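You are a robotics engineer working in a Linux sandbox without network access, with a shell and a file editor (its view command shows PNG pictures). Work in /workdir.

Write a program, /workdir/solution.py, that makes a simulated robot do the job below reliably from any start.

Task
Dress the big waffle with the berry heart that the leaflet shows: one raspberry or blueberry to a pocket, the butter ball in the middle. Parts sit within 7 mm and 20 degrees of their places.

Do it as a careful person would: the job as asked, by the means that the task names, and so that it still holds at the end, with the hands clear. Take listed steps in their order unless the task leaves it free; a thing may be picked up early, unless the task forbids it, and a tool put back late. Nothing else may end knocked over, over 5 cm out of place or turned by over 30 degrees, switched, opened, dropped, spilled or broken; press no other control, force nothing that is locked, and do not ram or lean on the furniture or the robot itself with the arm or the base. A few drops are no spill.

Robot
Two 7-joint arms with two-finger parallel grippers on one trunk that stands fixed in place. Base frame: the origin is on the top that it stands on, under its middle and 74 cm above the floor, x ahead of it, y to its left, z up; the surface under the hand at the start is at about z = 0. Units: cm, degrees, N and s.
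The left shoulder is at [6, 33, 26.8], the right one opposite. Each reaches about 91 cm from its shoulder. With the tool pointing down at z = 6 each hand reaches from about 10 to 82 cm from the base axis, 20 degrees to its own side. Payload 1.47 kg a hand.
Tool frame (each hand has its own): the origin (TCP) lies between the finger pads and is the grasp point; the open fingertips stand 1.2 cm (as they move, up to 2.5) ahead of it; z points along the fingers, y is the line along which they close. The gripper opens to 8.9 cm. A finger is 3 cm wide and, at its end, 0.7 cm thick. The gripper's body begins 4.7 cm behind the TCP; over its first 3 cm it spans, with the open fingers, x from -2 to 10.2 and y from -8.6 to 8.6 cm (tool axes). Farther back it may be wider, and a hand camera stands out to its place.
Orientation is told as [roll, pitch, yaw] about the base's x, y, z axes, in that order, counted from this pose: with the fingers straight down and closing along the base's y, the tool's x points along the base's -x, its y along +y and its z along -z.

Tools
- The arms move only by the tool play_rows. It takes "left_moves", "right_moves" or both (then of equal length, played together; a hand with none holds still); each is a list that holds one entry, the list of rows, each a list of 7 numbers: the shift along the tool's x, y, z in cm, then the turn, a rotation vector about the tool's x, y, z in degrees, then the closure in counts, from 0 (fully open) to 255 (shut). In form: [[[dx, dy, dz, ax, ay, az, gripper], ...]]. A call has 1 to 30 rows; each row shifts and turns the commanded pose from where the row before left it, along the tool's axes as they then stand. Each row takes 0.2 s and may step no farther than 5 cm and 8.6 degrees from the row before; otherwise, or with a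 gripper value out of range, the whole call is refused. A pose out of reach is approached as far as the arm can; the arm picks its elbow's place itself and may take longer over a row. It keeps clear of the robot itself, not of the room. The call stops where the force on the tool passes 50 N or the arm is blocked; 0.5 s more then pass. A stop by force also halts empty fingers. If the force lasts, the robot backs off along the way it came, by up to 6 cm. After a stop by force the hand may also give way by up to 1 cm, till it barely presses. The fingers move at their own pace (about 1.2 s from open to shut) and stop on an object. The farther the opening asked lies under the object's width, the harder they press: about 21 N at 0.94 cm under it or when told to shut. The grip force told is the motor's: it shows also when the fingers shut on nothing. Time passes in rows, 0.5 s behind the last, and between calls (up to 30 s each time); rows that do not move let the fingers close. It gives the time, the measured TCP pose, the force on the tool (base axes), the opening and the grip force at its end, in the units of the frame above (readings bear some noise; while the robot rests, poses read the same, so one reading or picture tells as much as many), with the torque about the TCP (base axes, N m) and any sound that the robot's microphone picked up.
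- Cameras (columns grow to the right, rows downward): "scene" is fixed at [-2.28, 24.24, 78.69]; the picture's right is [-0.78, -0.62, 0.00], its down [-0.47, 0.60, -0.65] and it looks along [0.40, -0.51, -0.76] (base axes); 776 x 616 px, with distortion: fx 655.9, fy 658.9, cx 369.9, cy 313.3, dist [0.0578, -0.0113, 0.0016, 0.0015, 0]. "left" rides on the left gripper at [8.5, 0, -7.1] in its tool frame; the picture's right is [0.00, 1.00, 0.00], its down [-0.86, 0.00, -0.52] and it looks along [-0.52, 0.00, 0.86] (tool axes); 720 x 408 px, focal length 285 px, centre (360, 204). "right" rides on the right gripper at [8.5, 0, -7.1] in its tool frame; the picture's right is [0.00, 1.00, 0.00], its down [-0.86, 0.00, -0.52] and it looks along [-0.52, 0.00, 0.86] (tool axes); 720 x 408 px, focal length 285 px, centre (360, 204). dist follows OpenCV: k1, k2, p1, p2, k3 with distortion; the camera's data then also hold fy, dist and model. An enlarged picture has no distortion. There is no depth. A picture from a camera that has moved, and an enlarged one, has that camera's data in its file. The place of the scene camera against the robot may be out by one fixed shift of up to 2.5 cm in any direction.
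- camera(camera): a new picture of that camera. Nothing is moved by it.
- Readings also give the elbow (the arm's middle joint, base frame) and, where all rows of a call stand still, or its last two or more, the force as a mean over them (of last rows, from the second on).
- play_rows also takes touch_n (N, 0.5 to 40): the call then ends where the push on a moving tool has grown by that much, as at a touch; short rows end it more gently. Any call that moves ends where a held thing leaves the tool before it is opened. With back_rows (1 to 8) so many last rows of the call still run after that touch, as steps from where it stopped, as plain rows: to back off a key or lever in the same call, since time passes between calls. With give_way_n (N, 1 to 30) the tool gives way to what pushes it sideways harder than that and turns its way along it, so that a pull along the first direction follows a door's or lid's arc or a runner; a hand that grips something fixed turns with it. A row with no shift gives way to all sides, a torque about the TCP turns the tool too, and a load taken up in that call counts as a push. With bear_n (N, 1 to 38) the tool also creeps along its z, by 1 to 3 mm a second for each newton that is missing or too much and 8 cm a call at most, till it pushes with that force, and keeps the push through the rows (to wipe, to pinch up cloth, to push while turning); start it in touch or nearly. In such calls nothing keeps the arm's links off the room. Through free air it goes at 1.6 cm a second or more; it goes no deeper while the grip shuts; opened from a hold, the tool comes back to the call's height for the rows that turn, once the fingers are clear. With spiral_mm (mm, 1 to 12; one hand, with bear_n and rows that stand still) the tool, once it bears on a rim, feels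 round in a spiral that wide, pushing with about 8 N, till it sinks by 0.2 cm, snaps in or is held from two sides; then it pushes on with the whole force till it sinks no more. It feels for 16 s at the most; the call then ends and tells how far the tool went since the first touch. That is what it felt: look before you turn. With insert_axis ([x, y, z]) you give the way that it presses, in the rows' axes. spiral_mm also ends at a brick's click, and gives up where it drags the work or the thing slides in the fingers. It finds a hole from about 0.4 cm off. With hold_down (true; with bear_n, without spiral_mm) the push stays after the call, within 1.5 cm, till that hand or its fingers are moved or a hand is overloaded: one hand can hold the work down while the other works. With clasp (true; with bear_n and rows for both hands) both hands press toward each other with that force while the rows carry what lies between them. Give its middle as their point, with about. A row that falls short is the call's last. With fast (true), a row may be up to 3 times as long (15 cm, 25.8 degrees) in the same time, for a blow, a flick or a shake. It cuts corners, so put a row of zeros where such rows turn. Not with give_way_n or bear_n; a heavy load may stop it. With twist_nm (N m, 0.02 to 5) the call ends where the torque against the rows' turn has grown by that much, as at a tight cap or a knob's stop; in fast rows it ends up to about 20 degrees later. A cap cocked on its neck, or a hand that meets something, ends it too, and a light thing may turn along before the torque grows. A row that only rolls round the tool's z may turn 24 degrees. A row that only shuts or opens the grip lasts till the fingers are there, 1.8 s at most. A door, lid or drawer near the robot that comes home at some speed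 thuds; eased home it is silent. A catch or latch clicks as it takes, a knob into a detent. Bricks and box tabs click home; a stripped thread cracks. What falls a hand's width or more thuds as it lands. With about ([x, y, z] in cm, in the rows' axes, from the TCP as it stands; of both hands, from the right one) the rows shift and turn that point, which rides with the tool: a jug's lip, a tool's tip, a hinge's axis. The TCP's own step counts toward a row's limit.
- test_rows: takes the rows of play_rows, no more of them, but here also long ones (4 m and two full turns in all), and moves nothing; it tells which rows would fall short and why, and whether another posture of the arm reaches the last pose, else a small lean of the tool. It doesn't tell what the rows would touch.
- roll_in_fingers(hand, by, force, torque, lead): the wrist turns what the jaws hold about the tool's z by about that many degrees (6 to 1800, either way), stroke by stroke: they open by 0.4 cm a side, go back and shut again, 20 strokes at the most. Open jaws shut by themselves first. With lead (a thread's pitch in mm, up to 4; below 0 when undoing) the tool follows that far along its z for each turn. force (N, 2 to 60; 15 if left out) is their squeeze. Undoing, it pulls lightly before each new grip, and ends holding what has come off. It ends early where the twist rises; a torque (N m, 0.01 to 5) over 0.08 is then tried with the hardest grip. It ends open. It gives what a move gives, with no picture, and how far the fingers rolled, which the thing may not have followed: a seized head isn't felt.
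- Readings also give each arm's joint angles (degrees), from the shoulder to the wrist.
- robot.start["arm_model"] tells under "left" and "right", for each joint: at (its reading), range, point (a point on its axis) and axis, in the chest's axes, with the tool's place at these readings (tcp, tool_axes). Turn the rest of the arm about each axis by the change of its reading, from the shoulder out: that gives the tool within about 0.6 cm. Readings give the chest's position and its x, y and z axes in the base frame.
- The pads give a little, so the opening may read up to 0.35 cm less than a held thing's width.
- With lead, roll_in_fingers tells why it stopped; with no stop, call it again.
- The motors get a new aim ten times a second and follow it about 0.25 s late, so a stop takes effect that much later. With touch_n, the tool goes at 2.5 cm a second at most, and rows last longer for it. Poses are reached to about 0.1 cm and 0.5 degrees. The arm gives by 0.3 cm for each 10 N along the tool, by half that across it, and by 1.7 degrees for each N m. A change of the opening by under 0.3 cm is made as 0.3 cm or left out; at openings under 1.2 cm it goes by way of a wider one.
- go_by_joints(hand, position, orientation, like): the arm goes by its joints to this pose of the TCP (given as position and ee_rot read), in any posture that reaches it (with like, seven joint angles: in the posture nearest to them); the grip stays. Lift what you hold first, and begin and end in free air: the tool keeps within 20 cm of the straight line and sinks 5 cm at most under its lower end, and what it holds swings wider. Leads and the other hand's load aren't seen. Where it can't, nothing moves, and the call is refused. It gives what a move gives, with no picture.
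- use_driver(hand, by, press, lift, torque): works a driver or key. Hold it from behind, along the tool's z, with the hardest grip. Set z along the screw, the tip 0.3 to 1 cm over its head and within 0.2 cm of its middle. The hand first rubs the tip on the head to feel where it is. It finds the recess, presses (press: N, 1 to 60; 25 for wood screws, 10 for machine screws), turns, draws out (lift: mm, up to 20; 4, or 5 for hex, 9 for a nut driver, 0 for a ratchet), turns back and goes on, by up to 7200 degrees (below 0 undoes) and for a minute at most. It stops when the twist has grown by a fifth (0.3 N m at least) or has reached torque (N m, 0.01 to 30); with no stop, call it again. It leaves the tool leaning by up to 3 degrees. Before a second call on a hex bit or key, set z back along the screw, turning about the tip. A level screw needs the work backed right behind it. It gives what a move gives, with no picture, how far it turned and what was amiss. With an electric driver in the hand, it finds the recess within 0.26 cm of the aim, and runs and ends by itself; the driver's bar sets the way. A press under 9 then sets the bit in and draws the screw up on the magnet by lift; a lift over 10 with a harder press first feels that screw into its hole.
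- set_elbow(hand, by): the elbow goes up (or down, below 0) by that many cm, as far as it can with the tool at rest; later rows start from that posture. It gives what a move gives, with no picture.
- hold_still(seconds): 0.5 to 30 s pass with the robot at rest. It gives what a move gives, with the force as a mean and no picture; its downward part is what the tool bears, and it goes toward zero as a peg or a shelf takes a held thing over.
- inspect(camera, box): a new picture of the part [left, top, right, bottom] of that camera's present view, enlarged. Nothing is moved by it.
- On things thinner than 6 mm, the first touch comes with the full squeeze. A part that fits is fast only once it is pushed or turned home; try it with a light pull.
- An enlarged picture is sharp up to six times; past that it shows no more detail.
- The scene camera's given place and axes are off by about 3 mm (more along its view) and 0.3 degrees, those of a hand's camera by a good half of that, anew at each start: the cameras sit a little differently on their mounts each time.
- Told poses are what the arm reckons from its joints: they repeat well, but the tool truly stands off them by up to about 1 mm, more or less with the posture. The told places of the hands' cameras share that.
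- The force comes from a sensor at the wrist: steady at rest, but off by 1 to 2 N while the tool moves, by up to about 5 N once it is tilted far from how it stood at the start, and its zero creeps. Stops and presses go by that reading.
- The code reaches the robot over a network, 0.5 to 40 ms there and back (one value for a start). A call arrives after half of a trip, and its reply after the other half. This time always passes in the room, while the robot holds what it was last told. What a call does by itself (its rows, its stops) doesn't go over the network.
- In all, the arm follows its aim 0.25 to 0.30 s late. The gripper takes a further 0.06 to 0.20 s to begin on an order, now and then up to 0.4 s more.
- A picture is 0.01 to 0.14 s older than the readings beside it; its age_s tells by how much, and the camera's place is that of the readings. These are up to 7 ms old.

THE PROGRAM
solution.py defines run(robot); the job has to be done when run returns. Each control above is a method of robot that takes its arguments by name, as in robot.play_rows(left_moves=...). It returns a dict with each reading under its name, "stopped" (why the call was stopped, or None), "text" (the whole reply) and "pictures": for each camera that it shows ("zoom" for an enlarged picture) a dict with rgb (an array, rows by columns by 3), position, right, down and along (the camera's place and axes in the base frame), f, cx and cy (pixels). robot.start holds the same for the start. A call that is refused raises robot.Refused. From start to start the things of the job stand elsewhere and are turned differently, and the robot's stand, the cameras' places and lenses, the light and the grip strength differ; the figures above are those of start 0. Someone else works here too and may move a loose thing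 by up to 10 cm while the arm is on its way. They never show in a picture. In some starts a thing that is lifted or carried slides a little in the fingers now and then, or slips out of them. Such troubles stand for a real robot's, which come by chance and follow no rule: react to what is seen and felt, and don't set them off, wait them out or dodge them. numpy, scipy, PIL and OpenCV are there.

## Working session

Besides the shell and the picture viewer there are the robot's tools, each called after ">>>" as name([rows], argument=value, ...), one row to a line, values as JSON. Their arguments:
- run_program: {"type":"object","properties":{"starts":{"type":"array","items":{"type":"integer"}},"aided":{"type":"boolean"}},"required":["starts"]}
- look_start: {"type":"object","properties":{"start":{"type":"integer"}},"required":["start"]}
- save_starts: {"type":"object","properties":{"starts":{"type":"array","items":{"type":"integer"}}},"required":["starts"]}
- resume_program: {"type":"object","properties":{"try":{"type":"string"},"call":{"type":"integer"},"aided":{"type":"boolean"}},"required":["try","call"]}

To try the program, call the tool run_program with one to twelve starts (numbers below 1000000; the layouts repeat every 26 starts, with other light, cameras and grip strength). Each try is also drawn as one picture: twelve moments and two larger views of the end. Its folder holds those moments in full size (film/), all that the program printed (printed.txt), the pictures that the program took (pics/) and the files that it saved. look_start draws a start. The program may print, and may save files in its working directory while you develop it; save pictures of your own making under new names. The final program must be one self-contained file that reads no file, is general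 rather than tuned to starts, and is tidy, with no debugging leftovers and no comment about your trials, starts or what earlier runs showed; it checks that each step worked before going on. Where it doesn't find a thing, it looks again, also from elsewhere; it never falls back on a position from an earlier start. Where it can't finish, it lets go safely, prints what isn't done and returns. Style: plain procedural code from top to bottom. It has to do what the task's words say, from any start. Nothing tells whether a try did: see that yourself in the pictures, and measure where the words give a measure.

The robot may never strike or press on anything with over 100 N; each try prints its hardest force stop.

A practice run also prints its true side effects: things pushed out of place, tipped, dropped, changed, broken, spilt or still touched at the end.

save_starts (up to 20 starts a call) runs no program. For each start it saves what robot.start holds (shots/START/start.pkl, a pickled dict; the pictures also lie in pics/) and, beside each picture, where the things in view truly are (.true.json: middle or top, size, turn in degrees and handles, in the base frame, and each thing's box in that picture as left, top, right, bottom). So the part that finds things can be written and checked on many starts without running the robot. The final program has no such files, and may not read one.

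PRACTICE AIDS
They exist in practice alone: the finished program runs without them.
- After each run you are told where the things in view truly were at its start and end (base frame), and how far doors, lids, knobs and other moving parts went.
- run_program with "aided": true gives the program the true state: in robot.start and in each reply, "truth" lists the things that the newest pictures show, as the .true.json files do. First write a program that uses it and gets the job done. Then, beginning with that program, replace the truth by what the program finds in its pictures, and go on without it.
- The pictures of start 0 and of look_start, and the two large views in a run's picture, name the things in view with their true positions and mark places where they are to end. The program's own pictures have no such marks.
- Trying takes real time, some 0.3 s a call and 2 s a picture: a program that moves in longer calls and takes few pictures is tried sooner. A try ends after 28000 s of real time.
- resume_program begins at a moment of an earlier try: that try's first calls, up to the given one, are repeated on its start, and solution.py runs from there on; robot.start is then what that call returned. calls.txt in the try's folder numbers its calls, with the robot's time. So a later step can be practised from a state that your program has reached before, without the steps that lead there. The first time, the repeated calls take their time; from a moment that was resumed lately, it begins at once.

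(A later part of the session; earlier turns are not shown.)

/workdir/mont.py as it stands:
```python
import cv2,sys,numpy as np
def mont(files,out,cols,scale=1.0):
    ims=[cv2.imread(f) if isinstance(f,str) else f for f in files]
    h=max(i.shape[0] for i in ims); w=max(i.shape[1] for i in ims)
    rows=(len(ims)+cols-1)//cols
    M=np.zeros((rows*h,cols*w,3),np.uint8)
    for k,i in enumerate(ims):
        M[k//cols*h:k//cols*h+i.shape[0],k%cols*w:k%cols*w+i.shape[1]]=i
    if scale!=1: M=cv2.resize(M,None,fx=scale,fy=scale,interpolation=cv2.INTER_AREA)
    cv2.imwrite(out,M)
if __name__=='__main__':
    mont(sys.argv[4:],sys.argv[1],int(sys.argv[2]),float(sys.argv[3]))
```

>>> run_program(starts=[287,294,302,303,304,305,306,307,308,309,310,311])

```text
start 287: the program ran to its end; ended at 864 s after 703 calls; force stops 0; side effects: none; picture: runs/068_start287/film.png
truly, at the start (base frame, cm): raspberry middle [26.3, -6.1, 1.4], turned -29.0 degrees; raspberry middle [34.1, -19.9, 1.0], turned 109.0 degrees; raspberry middle [13.8, -24.1, 1.0], turned -50.0 degrees; blueberry middle [25.1, -21.0, 0.8], turned -120.0 degrees; raspberry middle [2.0, -11.6, 1.0], turned -39.0 degrees; blueberry middle [12.3, -12.0, 0.8], turned 36.0 degrees; raspberry middle [6.6, 5.0, 1.0], turned 113.0 degrees; raspberry middle [46.4, -6.0, 1.4], turned 143.0 degrees; blueberry middle [11.0, -5.4, 0.8], turned 28.0 degrees; butter ball middle [41.2, -1.3, 1.3], turned 117.0 degrees; blueberry middle [41.9, -10.1, 1.2], turned 123.0 degrees; raspberry middle [22.1, -11.6, 1.4], turned -90.0 degrees; raspberry middle [47.0, -9.9, 1.4], turned -52.0 degrees; blueberry middle [34.2, -10.8, 1.2], turned -43.0 degrees; raspberry middle [46.3, -18.6, 1.0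], turned 160.0 degrees; raspberry middle [46.5, -22.6, 1.0], turned 122.0 degrees
truly, at the end (base frame, cm): raspberry middle [33.5, -41.5, 3.4], turned -91.0 degrees; raspberry middle [33.5, -30.6, 3.4], turned 50.0 degrees; raspberry middle [36.3, -33.3, 3.4], turned -16.0 degrees; blueberry middle [30.8, -38.7, 3.2], turned -180.0 degrees; raspberry middle [33.6, -36.0, 3.4], turned -72.0 degrees; blueberry middle [30.8, -33.3, 3.2], turned -22.0 degrees; raspberry middle [6.6, 5.0, 1.0], turned 113.0 degrees; raspberry middle [28.1, -38.7, 3.4], turned 145.0 degrees; blueberry middle [33.6, -33.3, 3.2], turned 11.0 degrees; butter ball middle [30.9, -35.9, 3.3], turned 118.0 degrees; blueberry middle [28.2, -35.8, 3.2], turned 149.0 degrees; raspberry middle [36.2, -38.7, 3.4], turned -91.0 degrees; raspberry middle [28.2, -33.2, 3.4], turned -52.0 degrees; blueberry middle [33.6, -38.7, 3.2], turned -13.0 degrees; raspberry middle [30.8, -41.3, 3.4], turned 176.0 degrees; raspberry middle [30.9, -30.6, 3.4], turned 138.0 degrees
Not done: no raspberry sits in the pocket -2 ahead and 0 left of the middle.

start 294: the program ran to its end; ended at 572 s after 467 calls; force stops 0; side effects: none; picture: runs/068_start294/film.png
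truly, at the start (base frame, cm): raspberry middle [34.1, -18.0, 1.0], turned -65.0 degrees; raspberry middle [3.1, -15.6, 1.0], turned 102.0 degrees; raspberry middle [16.6, -19.0, 1.0], turned 58.0 degrees; blueberry middle [26.7, -12.7, 1.2], turned 62.0 degrees; raspberry middle [28.5, -21.2, 1.0], turned -177.0 degrees; blueberry middle [11.7, -5.4, 0.8], turned 35.0 degrees; raspberry middle [46.4, -31.6, 1.0], turned 24.0 degrees; raspberry middle [19.2, -7.3, 1.4], turned -84.0 degrees; blueberry middle [10.6, -25.0, 0.8], turned -143.0 degrees; butter ball middle [43.6, -8.7, 1.3], turned 167.0 degrees; blueberry middle [35.2, -0.8, 1.2], turned -170.0 degrees; raspberry middle [18.7, -12.4, 1.4], turned 27.0 degrees; raspberry middle [37.9, -13.3, 1.4], turned -168.0 degrees; blueberry middle [44.3, -3.5, 1.2], turned -56.0 degrees; raspberry middle [23.3, -8.7, 1.4], turned -120.0 degrees; raspberry middle [12.4, -14.8, 1.0], turned -57.0 degrees
truly, at the end (base frame, cm): raspberry middle [28.3, -33.2, 3.4], turned -36.0 degrees; raspberry middle [36.4, -33.3, 3.4], turned 116.0 degrees; raspberry middle [33.6, -36.0, 3.4], turned 87.0 degrees; blueberry middle [30.8, -33.4, 3.2], turned 58.0 degrees; raspberry middle [33.6, -41.4, 3.4], turned 153.0 degrees; blueberry middle [33.5, -33.2, 3.2], turned 56.0 degrees; raspberry middle [25.6, -36.0, 3.4], turned 36.0 degrees; raspberry middle [31.0, -30.7, 3.4], turned -83.0 degrees; blueberry middle [30.9, -38.6, 3.2], turned 20.0 degrees; butter ball middle [31.0, -36.0, 3.3], turned -164.0 degrees; blueberry middle [33.6, -38.6, 3.2], turned -77.0 degrees; raspberry middle [33.6, -30.7, 3.4], turned -33.0 degrees; raspberry middle [28.0, -38.6, 3.4], turned -77.0 degrees; blueberry middle [28.0,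 -35.9, 3.2], turned 152.0 degrees; raspberry middle [31.0, -41.3, 3.4], turned -90.0 degrees; raspberry middle [36.3, -38.6, 3.4], turned -29.0 degrees

start 302: the program ran to its end; ended at 568 s after 479 calls; force stops 0; side effects: none; picture: runs/068_start302/film.png
truly, at the start (base frame, cm): raspberry middle [11.2, 1.2, 1.0], turned 84.0 degrees; raspberry middle [50.3, 8.5, 1.4], turned 112.0 degrees; raspberry middle [50.2, -11.1, 1.0], turned 173.0 degrees; blueberry middle [51.1, 2.2, 1.2], turned -127.0 degrees; raspberry middle [30.4, -4.3, 1.0], turned -115.0 degrees; blueberry middle [46.6, 6.1, 1.2], turned 146.0 degrees; raspberry middle [44.5, 2.4, 1.4], turned -176.0 degrees; raspberry middle [17.4, 10.7, 1.0], turned -64.0 degrees; blueberry middle [25.0, 11.8, 1.2], turned -106.0 degrees; butter ball middle [52.0, -3.1, 0.9], turned 85.0 degrees; blueberry middle [46.8, -5.1, 0.8], turned 57.0 degrees; raspberry middle [37.0, -3.7, 1.0], turned -132.0 degrees; raspberry middle [14.2, -10.8, 1.0], turned 107.0 degrees; blueberry middle [26.1, 7.6, 1.2], turned 106.0 degrees; raspberry middle [41.9, -2.9, 1.0], turned 65.0 degrees; raspberry middle [42.5, 8.8, 1.4], turned 8.0 degrees
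truly, at the end (base frame, cm): raspberry middle [41.3, -18.3, 3.4], turned 36.0 degrees; raspberry middle [30.5, -21.0, 3.4], turned -35.0 degrees; raspberry middle [35.9, -26.3, 3.4], turned -157.0 degrees; blueberry middle [33.2, -21.0, 3.2], turned -88.0 degrees; raspberry middle [41.3, -23.7, 3.4], turned -84.0 degrees; blueberry middle [38.6, -23.7, 3.2], turned 177.0 degrees; raspberry middle [33.2, -18.3, 3.4], turned -85.0 degrees; raspberry middle [38.5, -26.4, 3.4], turned -127.0 degrees; blueberry middle [35.7, -23.6, 3.2], turned -20.0 degrees; butter ball middle [35.9, -21.1, 3.3], turned 83.0 degrees; blueberry middle [38.5, -18.2, 3.2], turned 85.0 degrees; raspberry middle [38.6, -15.5, 3.4], turned -14.0 degrees; raspberry middle [38.6, -20.9, 3.4], turned 139.0 degrees; blueberry middle [35.9, -18.3, 3.2], turned -131.0 degrees; raspberry middle [35.9, -15.7, 3.4], turned 95.0 degrees; raspberry middle [33.2, -23.6, 3.4], turned 36.0 degrees

start 303: the program ran to its end; ended at 604 s after 467 calls; force stops 0; side effects: none; picture: runs/068_start303/film.png
truly, at the start (base frame, cm): raspberry middle [43.4, 13.4, 1.4], turned -112.0 degrees; raspberry middle [48.3, 14.1, 1.4], turned -77.0 degrees; raspberry middle [9.7, 9.3, 1.0], turned 57.0 degrees; blueberry middle [45.1, 9.0, 1.2], turned -87.0 degrees; raspberry middle [13.8, 8.4, 1.0], turned 161.0 degrees; blueberry middle [46.3, -5.7, 0.8], turned 123.0 degrees; raspberry middle [51.3, 8.8, 1.4], turned 117.0 degrees; raspberry middle [46.3, 3.3, 1.4], turned -39.0 degrees; blueberry middle [31.5, 6.4, 1.2], turned -163.0 degrees; butter ball middle [50.8, -4.3, 0.9], turned -5.0 degrees; blueberry middle [40.5, -3.5, 0.8], turned 58.0 degrees; raspberry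 middle [14.3, 2.4, 1.0], turned -119.0 degrees; raspberry middle [24.6, 4.3, 1.4], turned 93.0 degrees; blueberry middle [11.6, -10.5, 0.8], turned -9.0 degrees; raspberry middle [19.1, -10.2, 1.0], turned -37.0 degrees; raspberry middle [31.7, -6.3, 1.0], turned 147.0 degrees
truly, at the end (base frame, cm): raspberry middle [33.2, -18.2, 3.4], turned -72.0 degrees; raspberry middle [30.5, -21.1, 3.4], turned -36.0 degrees; raspberry middle [35.9, -15.6, 3.4], turned 85.0 degrees; blueberry middle [33.1, -21.1, 3.2], turned 94.0 degrees; raspberry middle [38.6, -26.5, 3.4], turned 99.0 degrees; blueberry middle [38.6, -23.7, 3.2], turned 152.0 degrees; raspberry middle [33.2, -23.7, 3.4], turned 146.0 degrees; raspberry middle [35.7, -26.4, 3.4], turned 50.0 degrees; blueberry middle [38.6, -18.3, 3.2], turned -134.0 degrees; butter ball middle [35.8, -21.0, 3.3], turned 9.0 degrees; blueberry middle [35.8, -23.7, 3.2], turned -3.0 degrees; raspberry middle [41.3, -18.2, 3.4], turned -90.0 degrees; raspberry middle [38.5, -15.5, 3.4], turned -178.0 degrees; blueberry middle [35.8, -18.3, 3.2], turned -88.0 degrees; raspberry middle [38.6, -21.0, 3.4], turned -6.0 degrees; raspberry middle [41.2, -23.7, 3.4], turned 11.0 degrees

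start 304: the program ran to its end; ended at 578 s after 688 calls; force stops 0; side effects: none; picture: runs/068_start304/film.png
truly, at the start (base frame, cm): raspberry middle [50.5, -9.2, 1.0], turned 90.0 degrees; raspberry middle [49.7, 4.6, 1.4], turned -84.0 degrees; raspberry middle [15.5, -7.7, 1.0], turned -179.0 degrees; blueberry middle [38.0, 10.7, 1.2], turned 109.0 degrees; raspberry middle [17.0, -13.9, 1.0], turned 138.0 degrees; blueberry middle [39.4, -3.9, 0.8], turned -91.0 degrees; raspberry middle [8.7, 8.7, 1.0], turned -152.0 degrees; raspberry middle [23.1, -3.7, 1.0], turned -70.0 degrees; blueberry middle [28.5, 7.6, 1.2], turned 11.0 degrees; butter ball middle [46.2, 12.5, 1.3], turned 148.0 degrees; raspberry middle [29.5, -5.7, 1.0], turned 19.0 degrees; raspberry middle [43.4, -4.9, 1.0], turned 116.0 degrees; blueberry middle [30.5, 11.4, 1.2], turned 68.0 degrees; raspberry middle [19.0, 9.4, 1.0], turned -25.0 degrees; raspberry middle [49.9, -0.7, 1.0], turned -5.0 degrees; big waffle middle [35.8, -21.0, 1.9], turned -90.0 degrees
truly, at the end (base frame, cm): raspberry middle [33.2, -18.3, 3.4], turned 107.0 degrees; raspberry middle [30.5, -21.0, 3.4], turned -49.0 degrees; raspberry middle [41.1, -18.3, 3.4], turned 33.0 degrees; blueberry middle [33.1, -21.0, 3.2], turned -38.0 degrees; raspberry middle [38.6, -21.0, 3.4], turned 169.0 degrees; blueberry middle [35.9, -18.2, 3.2], turned 28.0 degrees; raspberry middle [38.5, -26.3, 3.4], turned -31.0 degrees; raspberry middle [41.2, -23.7, 3.4], turned -37.0 degrees; blueberry middle [35.9, -23.6, 3.2], turned -52.0 degrees; butter ball middle [35.9, -20.9, 3.3], turned -168.0 degrees; blueberry middle [38.6, -23.6, 3.2], turned 73.0 degrees; raspberry middle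 [38.5, -15.5, 3.4], turned 139.0 degrees; raspberry middle [35.9, -26.3, 3.4], turned 144.0 degrees; blueberry middle [38.7, -18.4, 3.2], turned 100.0 degrees; raspberry middle [35.8, -15.6, 3.4], turned 3.0 degrees; raspberry middle [33.2, -23.8, 3.4], turned -94.0 degrees

start 305: the program ran to its end; ended at 643 s after 754 calls; force stops 0; side effects: none; picture: runs/068_start305/film.png
truly, at the start (base frame, cm): raspberry middle [45.1, -10.0, 1.4], turned -146.0 degrees; raspberry middle [11.6, -23.9, 1.0], turned 67.0 degrees; raspberry middle [44.9, -21.4, 1.0], turned 152.0 degrees; blueberry middle [31.2, -16.2, 1.2], turned -58.0 degrees; raspberry middle [15.6, -14.5, 1.0], turned -12.0 degrees; blueberry middle [25.5, -20.4, 0.8], turned -149.0 degrees; raspberry middle [49.0, -16.5, 1.4], turned -22.0 degrees; raspberry middle [49.5, -10.3, 1.4], turned 6.0 degrees; blueberry middle [47.2, -26.7, 0.8], turned 66.0 degrees; butter ball middle [40.5, -20.7, 0.9], turned -168.0 degrees; blueberry middle [40.8, -15.4, 1.2], turned 48.0 degrees; raspberry middle [7.5, -21.2, 1.0], turned -83.0 degrees; raspberry middle [22.6, -24.9, 1.0], turned 25.0 degrees; blueberry middle [50.3, -33.3, 0.8], turned 82.0 degrees; raspberry middle [21.1, -17.5, 1.0], turned 178.0 degrees; raspberry middle [35.9, -23.4, 1.0], turned 20.0 degrees
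truly, at the end (base frame, cm): raspberry middle [33.1, -38.3, 3.4], turned -115.0 degrees; raspberry middle [38.5, -35.6, 3.4], turned -162.0 degrees; raspberry middle [35.8, -46.3, 3.4], turned 63.0 degrees; blueberry middle [35.8, -43.6, 3.2], turned 50.0 degrees; raspberry middle [41.3, -38.2, 3.4], turned 17.0 degrees; blueberry middle [35.9, -38.4, 3.2], turned 31.0 degrees; raspberry middle [33.3, -43.7, 3.4], turned 54.0 degrees; raspberry middle [30.5, -41.0, 3.4], turned 36.0 degrees; blueberry middle [38.5, -43.7, 3.2], turned 68.0 degrees; butter ball middle [35.9, -41.1, 3.3], turned -165.0 degrees; blueberry middle [38.5, -38.3, 3.2], turned -106.0 degrees; raspberry middle [38.4, -46.5, 3.4], turned 79.0 degrees; raspberry middle [38.5, -41.0, 3.4], turned 55.0 degrees; blueberry middle [33.2, -41.0, 3.2], turned 110.0 degrees; raspberry middle [41.2, -43.7, 3.4], turned -1.0 degrees; raspberry middle [35.9, -35.7, 3.4], turned 50.0 degrees

start 306: the program ran to its end; ended at 493 s after 392 calls; force stops 0; side effects: none; picture: runs/068_start306/film.png
truly, at the start (base frame, cm): raspberry middle [41.5, -9.2, 1.4], turned -71.0 degrees; raspberry middle [34.7, -24.6, 1.0], turned 164.0 degrees; raspberry middle [51.3, -22.1, 1.0], turned -43.0 degrees; blueberry middle [21.9, -20.8, 0.8], turned 25.0 degrees; raspberry middle [27.6, -9.2, 1.4], turned 97.0 degrees; blueberry middle [36.7, -8.5, 1.2], turned -8.0 degrees; raspberry middle [30.6, -26.4, 1.0], turned -178.0 degrees; raspberry middle [51.6, -26.6, 1.0], turned 3.0 degrees; blueberry middle [48.6, -10.4, 1.2], turned -15.0 degrees; butter ball middle [49.6, -6.6, 1.3], turned -24.0 degrees; blueberry middle [14.0, -13.8, 0.8], turned 25.0 degrees; raspberry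 middle [18.4, -14.1, 1.0], turned 177.0 degrees; raspberry middle [34.9, -16.3, 1.4], turned -12.0 degrees; blueberry middle [38.6, -22.1, 0.8], turned 11.0 degrees; raspberry middle [26.1, -13.0, 1.4], turned -172.0 degrees; raspberry middle [44.4, -14.7, 1.4], turned 152.0 degrees
truly, at the end (base frame, cm): raspberry middle [33.1, -38.3, 3.4], turned -128.0 degrees; raspberry middle [38.6, -35.6, 3.4], turned 103.0 degrees; raspberry middle [30.5, -41.0, 3.4], turned -43.0 degrees; blueberry middle [35.9, -38.4, 3.2], turned -92.0 degrees; raspberry middle [38.7, -46.3, 3.4], turned -144.0 degrees; blueberry middle [38.5, -43.7, 3.2], turned 23.0 degrees; raspberry middle [41.3, -38.2, 3.4], turned 35.0 degrees; raspberry middle [33.3, -43.8, 3.4], turned 18.0 degrees; blueberry middle [33.3, -41.0, 3.2], turned 12.0 degrees; butter ball middle [36.0, -41.0, 3.3], turned -22.0 degrees; blueberry middle [35.9, -43.8, 3.2], turned -35.0 degrees; raspberry middle [38.6, -41.1, 3.4], turned -152.0 degrees; raspberry middle [35.9, -35.6, 3.4], turned -11.0 degrees; blueberry middle [38.6, -38.3, 3.2], turned 103.0 degrees; raspberry middle [41.3, -43.8, 3.4], turned 36.0 degrees; raspberry middle [35.9, -46.5, 3.4], turned 91.0 degrees

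start 307: the program ran to its end; ended at 622 s after 507 calls; force stops 0; side effects: none; picture: runs/068_start307/film.png
truly, at the start (base frame, cm): raspberry middle [34.0, -11.5, 1.4], turned -32.0 degrees; raspberry middle [7.2, -21.3, 1.0], turned -70.0 degrees; raspberry middle [51.4, -17.1, 1.4], turned 125.0 degrees; blueberry middle [51.2, -35.6, 0.8], turned 43.0 degrees; raspberry middle [36.5, -25.2, 1.0], turned 20.0 degrees; blueberry middle [46.8, -6.6, 1.2], turned 13.0 degrees; raspberry middle [21.0, -13.1, 1.0], turned -155.0 degrees; raspberry middle [15.5, -12.3, 1.0], turned -71.0 degrees; blueberry middle [15.2, -5.7, 0.8], turned 1.0 degrees; butter ball middle [41.4, -16.3, 1.3], turned -96.0 degrees; blueberry middle [45.7, -14.2, 1.2], turned -46.0 degrees; raspberry middle [51.5, -25.4, 1.0], turned -120.0 degrees; raspberry middle [12.5, -20.5, 1.0], turned 106.0 degrees; blueberry middle [27.2, -24.2, 0.8], turned -105.0 degrees; raspberry middle [18.0, -36.7, 1.0], turned 60.0 degrees; raspberry middle [19.8, -28.5, 1.0], turned -99.0 degrees
truly, at the end (base frame, cm): raspberry middle [33.2, -38.2, 3.4], turned 1.0 degrees; raspberry middle [38.5, -35.5, 3.4], turned -65.0 degrees; raspberry middle [30.5, -41.1, 3.4], turned 155.0 degrees; blueberry middle [38.5, -43.8, 3.2], turned -120.0 degrees; raspberry middle [35.8, -35.6, 3.4], turned 89.0 degrees; blueberry middle [33.2, -41.0, 3.2], turned -74.0 degrees; raspberry middle [41.3, -38.3, 3.4], turned 26.0 degrees; raspberry middle [38.6, -41.0, 3.4], turned -39.0 degrees; blueberry middle [35.8, -43.6, 3.2], turned -46.0 degrees; butter ball middle [35.8, -41.0, 3.3], turned -95.0 degrees; blueberry middle [38.6, -38.3, 3.2], turned -15.0 degrees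; raspberry middle [33.2, -43.7, 3.4], turned -108.0 degrees; raspberry middle [41.2, -43.7, 3.4], turned 138.0 degrees; blueberry middle [35.8, -38.4, 3.2], turned -162.0 degrees; raspberry middle [38.5, -46.4, 3.4], turned -168.0 degrees; raspberry middle [35.9, -46.4, 3.4], turned -124.0 degrees

start 308: the program ran to its end; ended at 663 s after 517 calls; force stops 0; side effects: none; picture: runs/068_start308/film.png
truly, at the start (base frame, cm): raspberry middle [21.2, -34.4, 1.0], turned 108.0 degrees; raspberry middle [37.2, -6.1, 1.4], turned 53.0 degrees; raspberry middle [18.6, -26.6, 1.0], turned -137.0 degrees; blueberry middle [51.1, -8.6, 1.2], turned -178.0 degrees; raspberry middle [41.6, -11.8, 1.4], turned 56.0 degrees; blueberry middle [29.9, -23.4, 0.8], turned -57.0 degrees; raspberry middle [10.4, -20.7, 1.0], turned 25.0 degrees; raspberry middle [30.3, -7.2, 1.4], turned -125.0 degrees; blueberry middle [48.5, -18.1, 1.2], turned -171.0 degrees; butter ball middle [50.3, -30.3, 0.9], turned -24.0 degrees; blueberry middle [50.4, -34.7, 0.8], turned 178.0 degrees; raspberry middle [37.1, -22.7, 1.0], turned 106.0 degrees; raspberry middle [36.3, -15.9, 1.4], turned -172.0 degrees; blueberry middle [41.1, -26.1, 0.8], turned 30.0 degrees; raspberry middle [18.6, -21.7, 1.0], turned -72.0 degrees; raspberry middle [25.6, -18.3, 1.4], turned -162.0 degrees
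truly, at the end (base frame, cm): raspberry middle [30.5, -41.0, 3.4], turned -23.0 degrees; raspberry middle [33.1, -38.3, 3.4], turned -34.0 degrees; raspberry middle [38.5, -35.6, 3.4], turned 156.0 degrees; blueberry middle [33.1, -41.0, 3.2], turned -180.0 degrees; raspberry middle [33.2, -43.7, 3.4], turned 87.0 degrees; blueberry middle [35.8, -38.4, 3.2], turned -121.0 degrees; raspberry middle [41.2, -43.7, 3.4], turned -121.0 degrees; raspberry middle [35.9, -46.4, 3.4], turned -37.0 degrees; blueberry middle [38.4, -38.3, 3.2], turned 101.0 degrees; butter ball middle [35.9, -41.0, 3.3], turned -8.0 degrees; blueberry middle [38.5, -43.7, 3.2], turned -11.0 degrees; raspberry middle [38.5, -46.3, 3.4], turned -151.0 degrees; raspberry middle [35.9, -35.6, 3.4], turned -145.0 degrees; blueberry middle [35.9, -43.6, 3.2], turned 152.0 degrees; raspberry middle [38.5, -41.0, 3.4], turned -41.0 degrees; raspberry middle [41.3, -38.3, 3.4], turned 108.0 degrees

start 309: the program ran to its end; ended at 614 s after 466 calls; force stops 0; side effects: none; picture: runs/068_start309/film.png
truly, at the start (base frame, cm): raspberry middle [8.7, -15.7, 1.0], turned -49.0 degrees; raspberry middle [50.4, -7.3, 1.4], turned 78.0 degrees; blueberry middle [13.0, -9.8, 0.8], turned -44.0 degrees; raspberry middle [39.9, -18.5, 1.0], turned 4.0 degrees; blueberry middle [32.7, -9.6, 1.2], turned 22.0 degrees; raspberry middle [15.3, -16.7, 1.0], turned -71.0 degrees; raspberry middle [45.5, -3.1, 1.4], turned -120.0 degrees; blueberry middle [41.8, -12.0, 1.2], turned 151.0 degrees; butter ball middle [34.8, -20.8, 0.9], turned 41.0 degrees; blueberry middle [51.1, -19.9, 0.8], turned -75.0 degrees; raspberry middle [45.8, -11.7, 1.4], turned 75.0 degrees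; raspberry middle [51.8, -12.9, 1.4], turned -172.0 degrees; blueberry middle [45.5, -21.1, 0.8], turned -130.0 degrees; raspberry middle [30.5, -20.5, 1.0], turned -27.0 degrees; raspberry middle [14.5, -26.8, 1.0], turned -124.0 degrees; plunger middle [51.5, -54.8, 8.9], turned 0.0 degrees
truly, at the end (base frame, cm): raspberry middle [30.4, -36.0, 3.4], turned 118.0 degrees; raspberry middle [38.6, -35.9, 3.4], turned -19.0 degrees; raspberry middle [33.2, -38.8, 3.4], turned 75.0 degrees; blueberry middle [35.8, -33.2, 3.2], turned 55.0 degrees; raspberry middle [38.6, -41.4, 3.4], turned -52.0 degrees; blueberry middle [35.8, -38.6, 3.2], turned 140.0 degrees; raspberry middle [41.2, -33.2, 3.4], turned 142.0 degrees; raspberry middle [35.9, -41.4, 3.4], turned -90.0 degrees; blueberry middle [38.4, -38.7, 3.2], turned 44.0 degrees; butter ball middle [35.8, -36.0, 3.3], turned 81.0 degrees; blueberry middle [33.1, -36.0, 3.2], turned -62.0 degrees; raspberry middle [35.8, -30.6, 3.4], turned 166.0 degrees; raspberry middle [33.2, -33.3, 3.4], turned -156.0 degrees; blueberry middle [38.4, -33.3, 3.2], turned 77.0 degrees; raspberry middle [41.3, -38.7, 3.4], turned -1.0 degrees; raspberry middle [38.5, -30.6, 3.4], turned 169.0 degrees

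start 310: the program ran to its end; ended at 553 s after 436 calls; force stops 0; side effects: none; picture: runs/068_start310/film.png
truly, at the start (base frame, cm): raspberry middle [15.4, -12.2, 1.0], turned 26.0 degrees; raspberry middle [45.6, -2.3, 1.4], turned 167.0 degrees; raspberry middle [14.9, -1.9, 1.0], turned 42.0 degrees; blueberry middle [18.5, -16.5, 0.8], turned 25.0 degrees; raspberry middle [51.5, -26.6, 1.0], turned 178.0 degrees; blueberry middle [35.4, -5.6, 1.2], turned 91.0 degrees; raspberry middle [35.7, -20.1, 1.0], turned 152.0 degrees; raspberry middle [49.9, -7.4, 1.4], turned 20.0 degrees; blueberry middle [39.8, -19.4, 0.8], turned 127.0 degrees; butter ball middle [46.2, -5.9, 1.3], turned 3.0 degrees; blueberry middle [17.1, -25.7, 0.8], turned 66.0 degrees; raspberry middle [47.7, -18.6, 1.0], turned -4.0 degrees; raspberry middle [29.3, -8.6, 1.4], turned 132.0 degrees; blueberry middle [17.9, -7.7, 0.8], turned 39.0 degrees; raspberry middle [52.1, -1.9, 1.4], turned -162.0 degrees; raspberry middle [44.8, -11.8, 1.4], turned 108.0 degrees
truly, at the end (base frame, cm): raspberry middle [38.6, -36.0, 3.4], turned 57.0 degrees; raspberry middle [33.2, -33.2, 3.4], turned -117.0 degrees; raspberry middle [41.2, -38.8, 3.4], turned 72.0 degrees; blueberry middle [35.8, -33.3, 3.2], turned 144.0 degrees; raspberry middle [35.9, -41.4, 3.4], turned -167.0 degrees; blueberry middle [33.2, -36.0, 3.2], turned -61.0 degrees; raspberry middle [41.2, -33.3, 3.4], turned 0.0 degrees; raspberry middle [33.2, -38.7, 3.4], turned 49.0 degrees; blueberry middle [38.6, -38.7, 3.2], turned 155.0 degrees; butter ball middle [35.8, -36.1, 3.3], turned -28.0 degrees; blueberry middle [35.9, -38.6, 3.2], turned -176.0 degrees; raspberry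 middle [38.6, -41.3, 3.4], turned 117.0 degrees; raspberry middle [38.4, -30.7, 3.4], turned 71.0 degrees; blueberry middle [38.6, -33.3, 3.2], turned 72.0 degrees; raspberry middle [30.5, -36.0, 3.4], turned -122.0 degrees; raspberry middle [35.8, -30.7, 3.4], turned -162.0 degrees

start 311: the program ran to its end; ended at 502 s after 404 calls; force stops 0; side effects: none; picture: runs/068_start311/film.png
truly, at the start (base frame, cm): raspberry middle [43.9, 1.9, 1.4], turned 62.0 degrees; raspberry middle [19.5, -18.0, 1.0], turned 82.0 degrees; raspberry middle [6.9, 2.8, 1.0], turned 49.0 degrees; blueberry middle [15.7, -8.2, 0.8], turned 10.0 degrees; raspberry middle [10.2, -11.4, 1.0], turned -62.0 degrees; blueberry middle [38.0, -13.5, 0.8], turned 42.0 degrees; raspberry middle [50.4, -7.0, 1.4], turned -33.0 degrees; raspberry middle [25.0, -16.5, 1.0], turned 123.0 degrees; blueberry middle [28.1, -2.0, 1.2], turned 40.0 degrees; butter ball middle [42.4, -14.8, 0.9], turned -72.0 degrees; blueberry middle [50.2, -24.8, 0.8], turned -162.0 degrees; raspberry middle [50.3, 0.8, 1.4], turned -88.0 degrees; raspberry middle [10.3, -5.5, 1.0], turned -95.0 degrees; blueberry middle [23.5, -12.8, 0.8], turned -2.0 degrees; raspberry middle [30.7, -11.6, 1.0], turned 87.0 degrees; raspberry middle [40.2, -0.9, 1.4], turned 99.0 degrees
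truly, at the end (base frame, cm): raspberry middle [33.2, -33.8, 3.4], turned 92.0 degrees; raspberry middle [38.6, -30.9, 3.4], turned 108.0 degrees; raspberry middle [35.7, -25.6, 3.4], turned -113.0 degrees; blueberry middle [35.8, -28.2, 3.2], turned 125.0 degrees; raspberry middle [41.2, -28.4, 3.4], turned 134.0 degrees; blueberry middle [38.6, -28.3, 3.2], turned -107.0 degrees; raspberry middle [33.1, -28.2, 3.4], turned 27.0 degrees; raspberry middle [41.3, -33.8, 3.4], turned 150.0 degrees; blueberry middle [38.5, -33.7, 3.2], turned 74.0 degrees; butter ball middle [35.9, -31.0, 3.3], turned -39.0 degrees; blueberry middle [33.2, -31.0, 3.2], turned -135.0 degrees; raspberry middle [30.5, -31.0, 3.4], turned -107.0 degrees; raspberry middle [38.5, -25.6, 3.4], turned -17.0 degrees; blueberry middle [35.9, -33.7, 3.2], turned -60.0 degrees; raspberry middle [38.4, -36.3, 3.4], turned 91.0 degrees; raspberry middle [35.8, -36.4, 3.4], turned 130.0 degrees
```

```bash
cd /workdir; ls; cmp solution.py final.py && echo same; ls runs/068_start287 | head; ls runs/068_start287/pics | wc -l; cat runs/068_start287/printed.txt; cat t30.py
```

```text
__pycache__
bak
bak2
body.py
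crops.py
dbg.py
dev.py
final.py
grip1.py
grip2.py
gripexp.py
held.pkl
hov.pkl
lib.py
mk.sh
mont.py
p1_motion.py
p2_vision.py
p2b_axis.py
p3_plan.py
p4_job.py
pics
probe_base.py
probe_free.py
probe_rod.py
probe_route.py
replay.py
runs
shots
solution.py
start0
t1.py
t10.py
t11.py
t12.py
t13.py
t14.py
t15.py
t16.py
t17.py
t18.py
t19.py
t2.py
t20.py
t21.py
t22.py
t23.py
t24.py
t25.py
t26.py
t27.py
t28.py
t29.py
t3.py
t30.py
t4.py
t5.py
t6.py
t7.py
t8.py
t9.py
v
wdata.pkl
same
calls.txt
film
film.png
pics
printed.txt
solution.py
376
Not done: no raspberry sits in the pocket -2 ahead and 0 left of the middle.
import sys,re,glob,json,cv2,numpy as np
from mont import mont
ims=[]
for r in sorted(glob.glob('runs/052*')):
    L=[l.split() for l in open(r+'/calls.txt') if l.strip() and l.split()[0].isdigit()]
    s=''.join({'camera':'c','play_rows':'p','test_rows':'t','inspect':'i','go_by_joints':'j'}.get(l[-1],'?') for l in L)
    F=sorted(glob.glob(r+'/pics/*_right.png'))[1:]
    C=[i for i,c in enumerate(s) if c=='c']; assert len(F)==len(C),(len(F),len(C))
    f=dict(zip(C,F))
    for m in list(re.finditer(r'(?:p{1,3}c){9,}', s))[1:-1]:
        cams=[i for i in C if i<m.start()][-2:]
        print(r[-3:], 't', L[m.start()][1], 'calls before:', s[cams[0]:m.start()], [json.load(open(f[i][:-4]+'.json'))['position'] for i in cams])
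        for i in cams:
            im=cv2.imread(f[i]); cv2.putText(im,f'{r[-3:]} call {L[i][0]}',(8,30),0,1,(0,255,255),2); ims.append(im)
mont(ims,'v/m2.png',4,0.52)
```

```bash
cd /workdir; cat p4_job.py
```

```text
# ---------------------------------------------------------------- looking about
LOOKOUTS = [((31, -38, 15), 0, 10), ((33, -16, 15), 0, 5), ((33, 4, 15), 0, 5), ((21, -9, 16), 75, 10),
            ((37, 4, 20), 180, 20), ((24, 7, 20), 180, 5), ((16, -9, 19), 180, 5), ((22, -18, 18), 130, 0),
            ((35, -24, 20), 180, 20)]
MORE_LOOKOUTS = [((24, -46, 16), -60, 0), ((36, -32, 14), 20, 10), ((38, -8, 14), -20, 5), ((26, 12, 15), 90, 0),
                 ((16, 10, 16), 200, 0), ((14, -14, 14), 215, 0), ((28, -8, 14), -80, 10)]


def snap(robot):
    return dict(robot.camera(camera='right')['pictures']['right'], tool=tool_frame())


def close_up(robot, view, point):
    """The present view around that point, enlarged six times."""
    column, row = np.clip(project(view, point), [60, 34], [660, 374]).astype(int).tolist()
    picture = robot.inspect(camera='right', box=[column - 60, row - 34, column + 60, row + 34])['pictures']['zoom']
    return make_view(dict(picture, tool=tool_frame()), enlarged=True)


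def draw_back(robot):
    """Lifts the hand to where it has room, and brings the arm back into its usual posture."""
    for share in (0, 0.3, 1):
        (tip, yaw, lean), goal = present_pose(), drawn_in(present_pose())[0]
        move(robot, [(at_height(tip[:2] + share * (goal - tip)[:2], goal[2]), yaw, lean)])
    tip, yaw, _ = present_pose()
    move(robot, [(at_height(tip[:2], 18), yaw, 0.0)])
    if present_pose()[0][2] > 14:
        take_posture(robot, POSTURES[-1:])


def pictures_from(robot, lookouts):
    pictures = []
    for tip, yaw, lean in lookouts:
        move(robot, [(np.array(tip, float), yaw, lean)])
        pictures.append(snap(robot))
    return pictures


def find_clutter(world, views):
    """Points on whatever else lies about: spots that no view shows as bare table or tray."""
    def bareness(view):
        return view['light'] * ((np.abs(view['red']) < 0.25) & (np.abs(view['blue']) < 0.4))

    seen = from_above(views, bareness, 0.7)
    brightest = np.nan_to_num(np.fmax.reduce(seen)).astype(np.float32)
    around = cv2.morphologyEx(brightest, cv2.MORPH_CLOSE, np.ones((45, 45)))
    taken = (brightest < 0.66 * around + 0.02) & (np.isfinite(seen).sum(0) > 1)
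    taken &= np.linalg.norm(MAP - world['waffle'][:2], axis=-1) > PLATE_RADIUS + 1.5
    taken &= (np.linalg.norm(MAP - BASE, axis=-1) > 14) & (MAP[..., 0] > 9)
    taken &= to_local(world['leaflet'], MAP)[..., 0] < -0.5
    for part in world['parts']:
        taken &= np.linalg.norm(MAP - part['at'][:2], axis=-1) > 2.0
    taken = cv2.morphologyEx(taken.astype(np.uint8), cv2.MORPH_OPEN, np.ones((5, 5)))
    return at_height(MAP[::3, ::3][taken[::3, ::3] > 0], 1.4)


def understand(pictures):
    """What these pictures show: the parts, the waffle, the tray, the leaflet and the clutter."""
    first = 'calibrated' not in state
    if first:
        state.update(white=table_white(pictures), camera=camera_on_tool(pictures))
    views = [make_view(picture) for picture in pictures]
    world = {'waffle': find_waffle(views), 'tray': find_tray(views),
             'parts': [part for kind in KINDS for part in triangulate(views, kind)]}
    if world['waffle'] is None:
        return None
    if first:
        state.update(mount=find_mount_error(world, views), calibrated=True)
        return understand(pictures)
    for part in world['parts']:
        pocket = tuple(np.rint(to_local(world['waffle'], part['at']) / PITCH).astype(int).tolist())
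        if np.linalg.norm(part['at'] - pocket_place(world, pocket, part['kind'])) < 0.6 and np.hypot(*pocket) < 3.3:
            part['pocket'] = pocket
            part['at'][2] = pocket_place(world, pocket, part['kind'])[2]
        elif abs(part['at'][2] - standing_height(world, part)) < 0.45:
            part['at'][2] = standing_height(world, part)
    world['leaflet'] = find_leaflet(views, world['waffle'])
    world['clutter'] = find_clutter(world, views)
    return world


def missing(world):
    kinds = [part['kind'] for part in world['parts']]
    return [kind for kind in KINDS if kinds.count(kind) < sum(entry[0] == kind for entry in HEART)]


def survey(robot, before):
    """Looks over the whole table. Parts that are still where they were keep their count of missed picks."""
    if before is not None:
        draw_back(robot)
    if not holds():
        state.pop('held', None)
        set_jaws(robot, AJAR)
    pictures = []
    for lookouts in (LOOKOUTS, MORE_LOOKOUTS):
        pictures += pictures_from(robot, lookouts)
        world = understand(pictures)
        if world is not None:
            world['parts'] += [state['held']] if holds() else []
            if not missing(world):
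                break
    for part in world['parts'] if world and before else []:
        part['misses'] = sum(old['misses'] for old in before['parts'] if np.linalg.norm(old['at'] - part['at']) < 0.4)
    return world


# ---------------------------------------------------------------- handling
def holds():
    return 'held' in state and state['reply']['right_grip_force'] > 0.45


def grip(robot, kind, opened):
    """Closes on a soft part with 2 to 3 N. Says whether it is between the fingers.

    Jaws that stop short of the opening asked may go on to their full squeeze. So a short
    order sets them closing, and the next row asks for the width at which they will stop:
    a change too small to be made, which leaves the light press as it is."""
    clear = KINDS[kind][2]
    for press in (9, 10, 11):
        set_jaws(robot, clear)
        reply = call(robot, 'play_rows', right_moves=[[[0, 0, -0.1, 0, 0, 0, clear + press],
                                                      [0, 0, 0.1, 0, 0, 0, clear + 4]]])
        reply = set_jaws(robot, closure_for(reply['right_opening']))
        if reply['right_grip_force'] > 1.1:
            return True
        set_jaws(robot, opened)
    return False


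def creep(robot, pose):
    """Goes the last of the way gently. Returns by how much it fell short."""
    if not move(robot, [backed_off(pose, 2.0)], step=0.5, touch_n=5):
        move(robot, [pose], step=0.2, touch_n=3.5)
    return np.linalg.norm(present_pose()[0] - pose[0])


def has_slid(robot, view, part):
    """Whether the held part has left the place between the fingers at which it was taken."""
    tcp, frame = tool_frame()
    expected = tcp + frame @ (part['offset'] + [0, 0, TIP])
    return slide_seen(close_up(robot, view, expected), part['kind'], expected, frame) > 0.21


def route_to_grasp(robot, world, part, choice):
    yaw, lean, offset, opened = choice
    state['closure'] = opened
    grasp = holding_pose(part['at'], yaw, lean, offset)
    return find_route(robot, world, hover_for(grasp), [grasp])


def pick(robot, world, part):
    """Picks the part up, noting in it how it sits in the fingers. Says whether that worked."""
    choices = grasp_choices(world, part)
    if not any(route_to_grasp(robot, world, part, choice) for choice in choices[:5]):
        draw_back(robot)
    tries = 0
    for choice in choices:
        yaw, lean, offset, opened = choice
        route = tries < 3 and route_to_grasp(robot, world, part, choice)
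        if not route:
            continue
        tries += 1
        if move(robot, route):
            return False
        place = pinpoint(make_view(snap(robot)), part['kind'], part['at'])
        if place is None:
            return False
        part['at'] = place
        grasp = holding_pose(place, yaw, lean, offset)
        if not in_reach(robot, [grasp]):
            continue
        if creep(robot, grasp) < 0.3 and grip(robot, part['kind'], opened):
            tcp, frame = tool_frame()
            state['held'] = part
            part.update(offset=((place - tcp) @ frame - [0, 0, TIP]) * [1, 0, 1], lean=lean)
            part.pop('pocket', None)
            if move(robot, [backed_off(grasp, 1.5), hover_for(grasp)], step=1.5):
                draw_back(robot)
            return holds()
        move(robot, [backed_off(grasp, 2.5), hover_for(grasp)], step=1.5)
    return False


def lower_and_let_go(robot, pose):
    """Lets go only if the hand has got down to the pose with its part. Says whether it did."""
    if creep(robot, pose) > 0.5 or not holds():
        move(robot, [hover_for(pose)], step=1.5)
        return False
    set_jaws(robot, closure_for(state['reply']['right_opening'] + 0.5))
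    del state['held']
    move(robot, [backed_off(pose, 1.6)], step=0.5)
    move(robot, [hover_for(pose)])
    return True


def lowering_pose(place, part, yaw):
    """The pose that has the held part upright just over that place, and the fingers' corners off the ground."""
    tip, yaw, lean = holding_pose(place + [0, 0, 0.1], yaw, part['lean'], part['offset'])
    lowest = place[2] - KINDS[part['kind']][1] + 0.12 + 1.5 * abs(np.sin(np.radians(lean)))
    return at_height(tip[:2], max(tip[2], lowest)), yaw, lean


def way_to_free_spot(robot, world, part):
    """A free place for the held part, the pose that stands it there, and the route; None if there is none."""
    for xy in free_spots(world)[:90:3]:
        place = at_height(xy, ground_height(world, xy) + KINDS[part['kind']][1])
        balls = obstacles(world, place, part, 26)
        poses = [lowering_pose(place, part, yaw) for yaw in polar(xy)[1] + np.arange(-120, 181, 20)]
        poses = [pose for pose in poses if clearance(pose, balls) > 0.5]
        for pose in sorted(poses, key=lambda pose: strain(pose) + abs(pose[1] - present_pose()[1]) / 90)[:4]:
            route = find_route(robot, world, hover_for(pose), [pose])
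            if route:
                return place, pose, route
    return None


def set_down(robot, world, part):
    """Stands the held part on a free spot, from where it can be taken anew. Says whether that worked."""
    way = way_to_free_spot(robot, world, part)
    if way is None:
        return False
    place, pose, route = way
    if move(robot, route) or not holds() or not lower_and_let_go(robot, pose):
        return False
    found = pinpoint(make_view(snap(robot)), part['kind'], place, 2.0)
    if found is not None:
        part.update(at=found, moves=part['moves'] + 1)
    return found is not None


def seating_pose(world, pocket, kind, yaw, offset):
    tip, yaw, lean = holding_pose(pocket_place(world, pocket, kind), yaw, 0.0, offset)
    return np.array([*tip[:2], max(tip[2] + 0.1, WAFFLE_TOP + 0.18)]), yaw, lean


def put_in_pocket(robot, world, part, pocket):
    kind = part['kind']
    balls = obstacles(world, pocket_place(world, pocket, kind), part)
    balls = balls[balls[:, 2] > WAFFLE_TOP - 0.3]
    poses = [seating_pose(world, pocket, kind, world['waffle'][2] + turn, part['offset']) for turn in (0, -90, 90, 180)]
    held_yaw = present_pose()[1]
    for pose in sorted(poses, key=lambda pose: crowding(clearance(pose, balls, 2.3)) + abs(pose[1] - held_yaw) / 2000):
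        route = find_route(robot, world, hover_for(pose), [pose])
        if route:
            break
    else:
        return set_down(robot, world, part)
    if move(robot, route) or not holds():
        return False
    view = make_view(snap(robot))
    if part['moves'] < 2 and has_slid(robot, view, part):
        return set_down(robot, world, part)
    waffle = find_waffle([view])
    if waffle is None or np.linalg.norm(waffle[:2] - world['waffle'][:2]) > 0.6:
        return False
    world['waffle'] = (world['waffle'] + waffle) / 2
    if not lower_and_let_go(robot, seating_pose(world, pocket, kind, pose[1], part['offset'])):
        return False
    place = pinpoint(make_view(snap(robot)), kind, pocket_place(world, pocket, kind), 0.5)
    if place is not None:
        part.update(at=place, pocket=pocket)
    return place is not None


def in_heart(part):
    return (part['kind'], *part.get('pocket', ())) in HEART


def empty_pockets(world):
    filled = [part['pocket'] for part in world['parts'] if in_heart(part)]
    return [entry for entry in HEART if entry[1:] not in filled]


def next_part(world):
    """The part to take next: what lies astray on the waffle, then the kinds in the leaflet's order."""
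    wanted = [entry[0] for entry in empty_pockets(world)]

    def rank(part):
        astray = np.linalg.norm(part['at'][:2] - world['waffle'][:2]) < WAFFLE_RADIUS
        return (not astray, wanted.index(part['kind']), part['misses'], polar(part['at'])[0])

    loose = [part for part in world['parts'] if not in_heart(part) and part['kind'] in wanted]
    return min((part for part in loose if part['misses'] < 4), key=rank, default=None)


def next_step(robot, world):
    """Brings one part nearer to its place. Says whether all went as planned."""
    if not holds():
        part = next_part(world)
        if part is None or part['moves'] > 2:
            return False
        if not pick(robot, world, part):
            part['misses'] += 1
            return False
    part = state['held']
    pockets = [entry[1:] for entry in empty_pockets(world) if entry[0] == part['kind']]
    if pockets and not part['lean']:
        return put_in_pocket(robot, world, part, pockets[0])
    return set_down(robot, world, part)


def work(robot, world):
    """Takes step after step for as long as they go as planned."""
    try:
        for _ in range(3 * len(HEART)):
            if not empty_pockets(world) or not next_step(robot, world):
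                return
    except robot.Refused as refusal:
        print('A move was refused:', refusal)


def run(robot):
    state.clear()
    state.update(reply=robot.start, closure=AJAR, mount=np.zeros(6))
    park_left_arm(robot)
    take_posture(robot, POSTURES)
    world = survey(robot, None) or survey(robot, None)
    if world is None:
        print('Not done: the waffle was not found, and nothing was moved.')
        return
    fewest, idle = len(HEART), 0
    while empty_pockets(world) and idle < 10:
        work(robot, world)
        world = survey(robot, world) or world
        idle = 0 if len(empty_pockets(world)) < fewest else idle + 1
        fewest = min(fewest, len(empty_pockets(world)))
    if holds():
        set_down(robot, world, state['held'])
        draw_back(robot)
    for kind, away, left in empty_pockets(world):
        print(f'Not done: no {kind} sits in the pocket {away} ahead and {left} left of the middle.')
```

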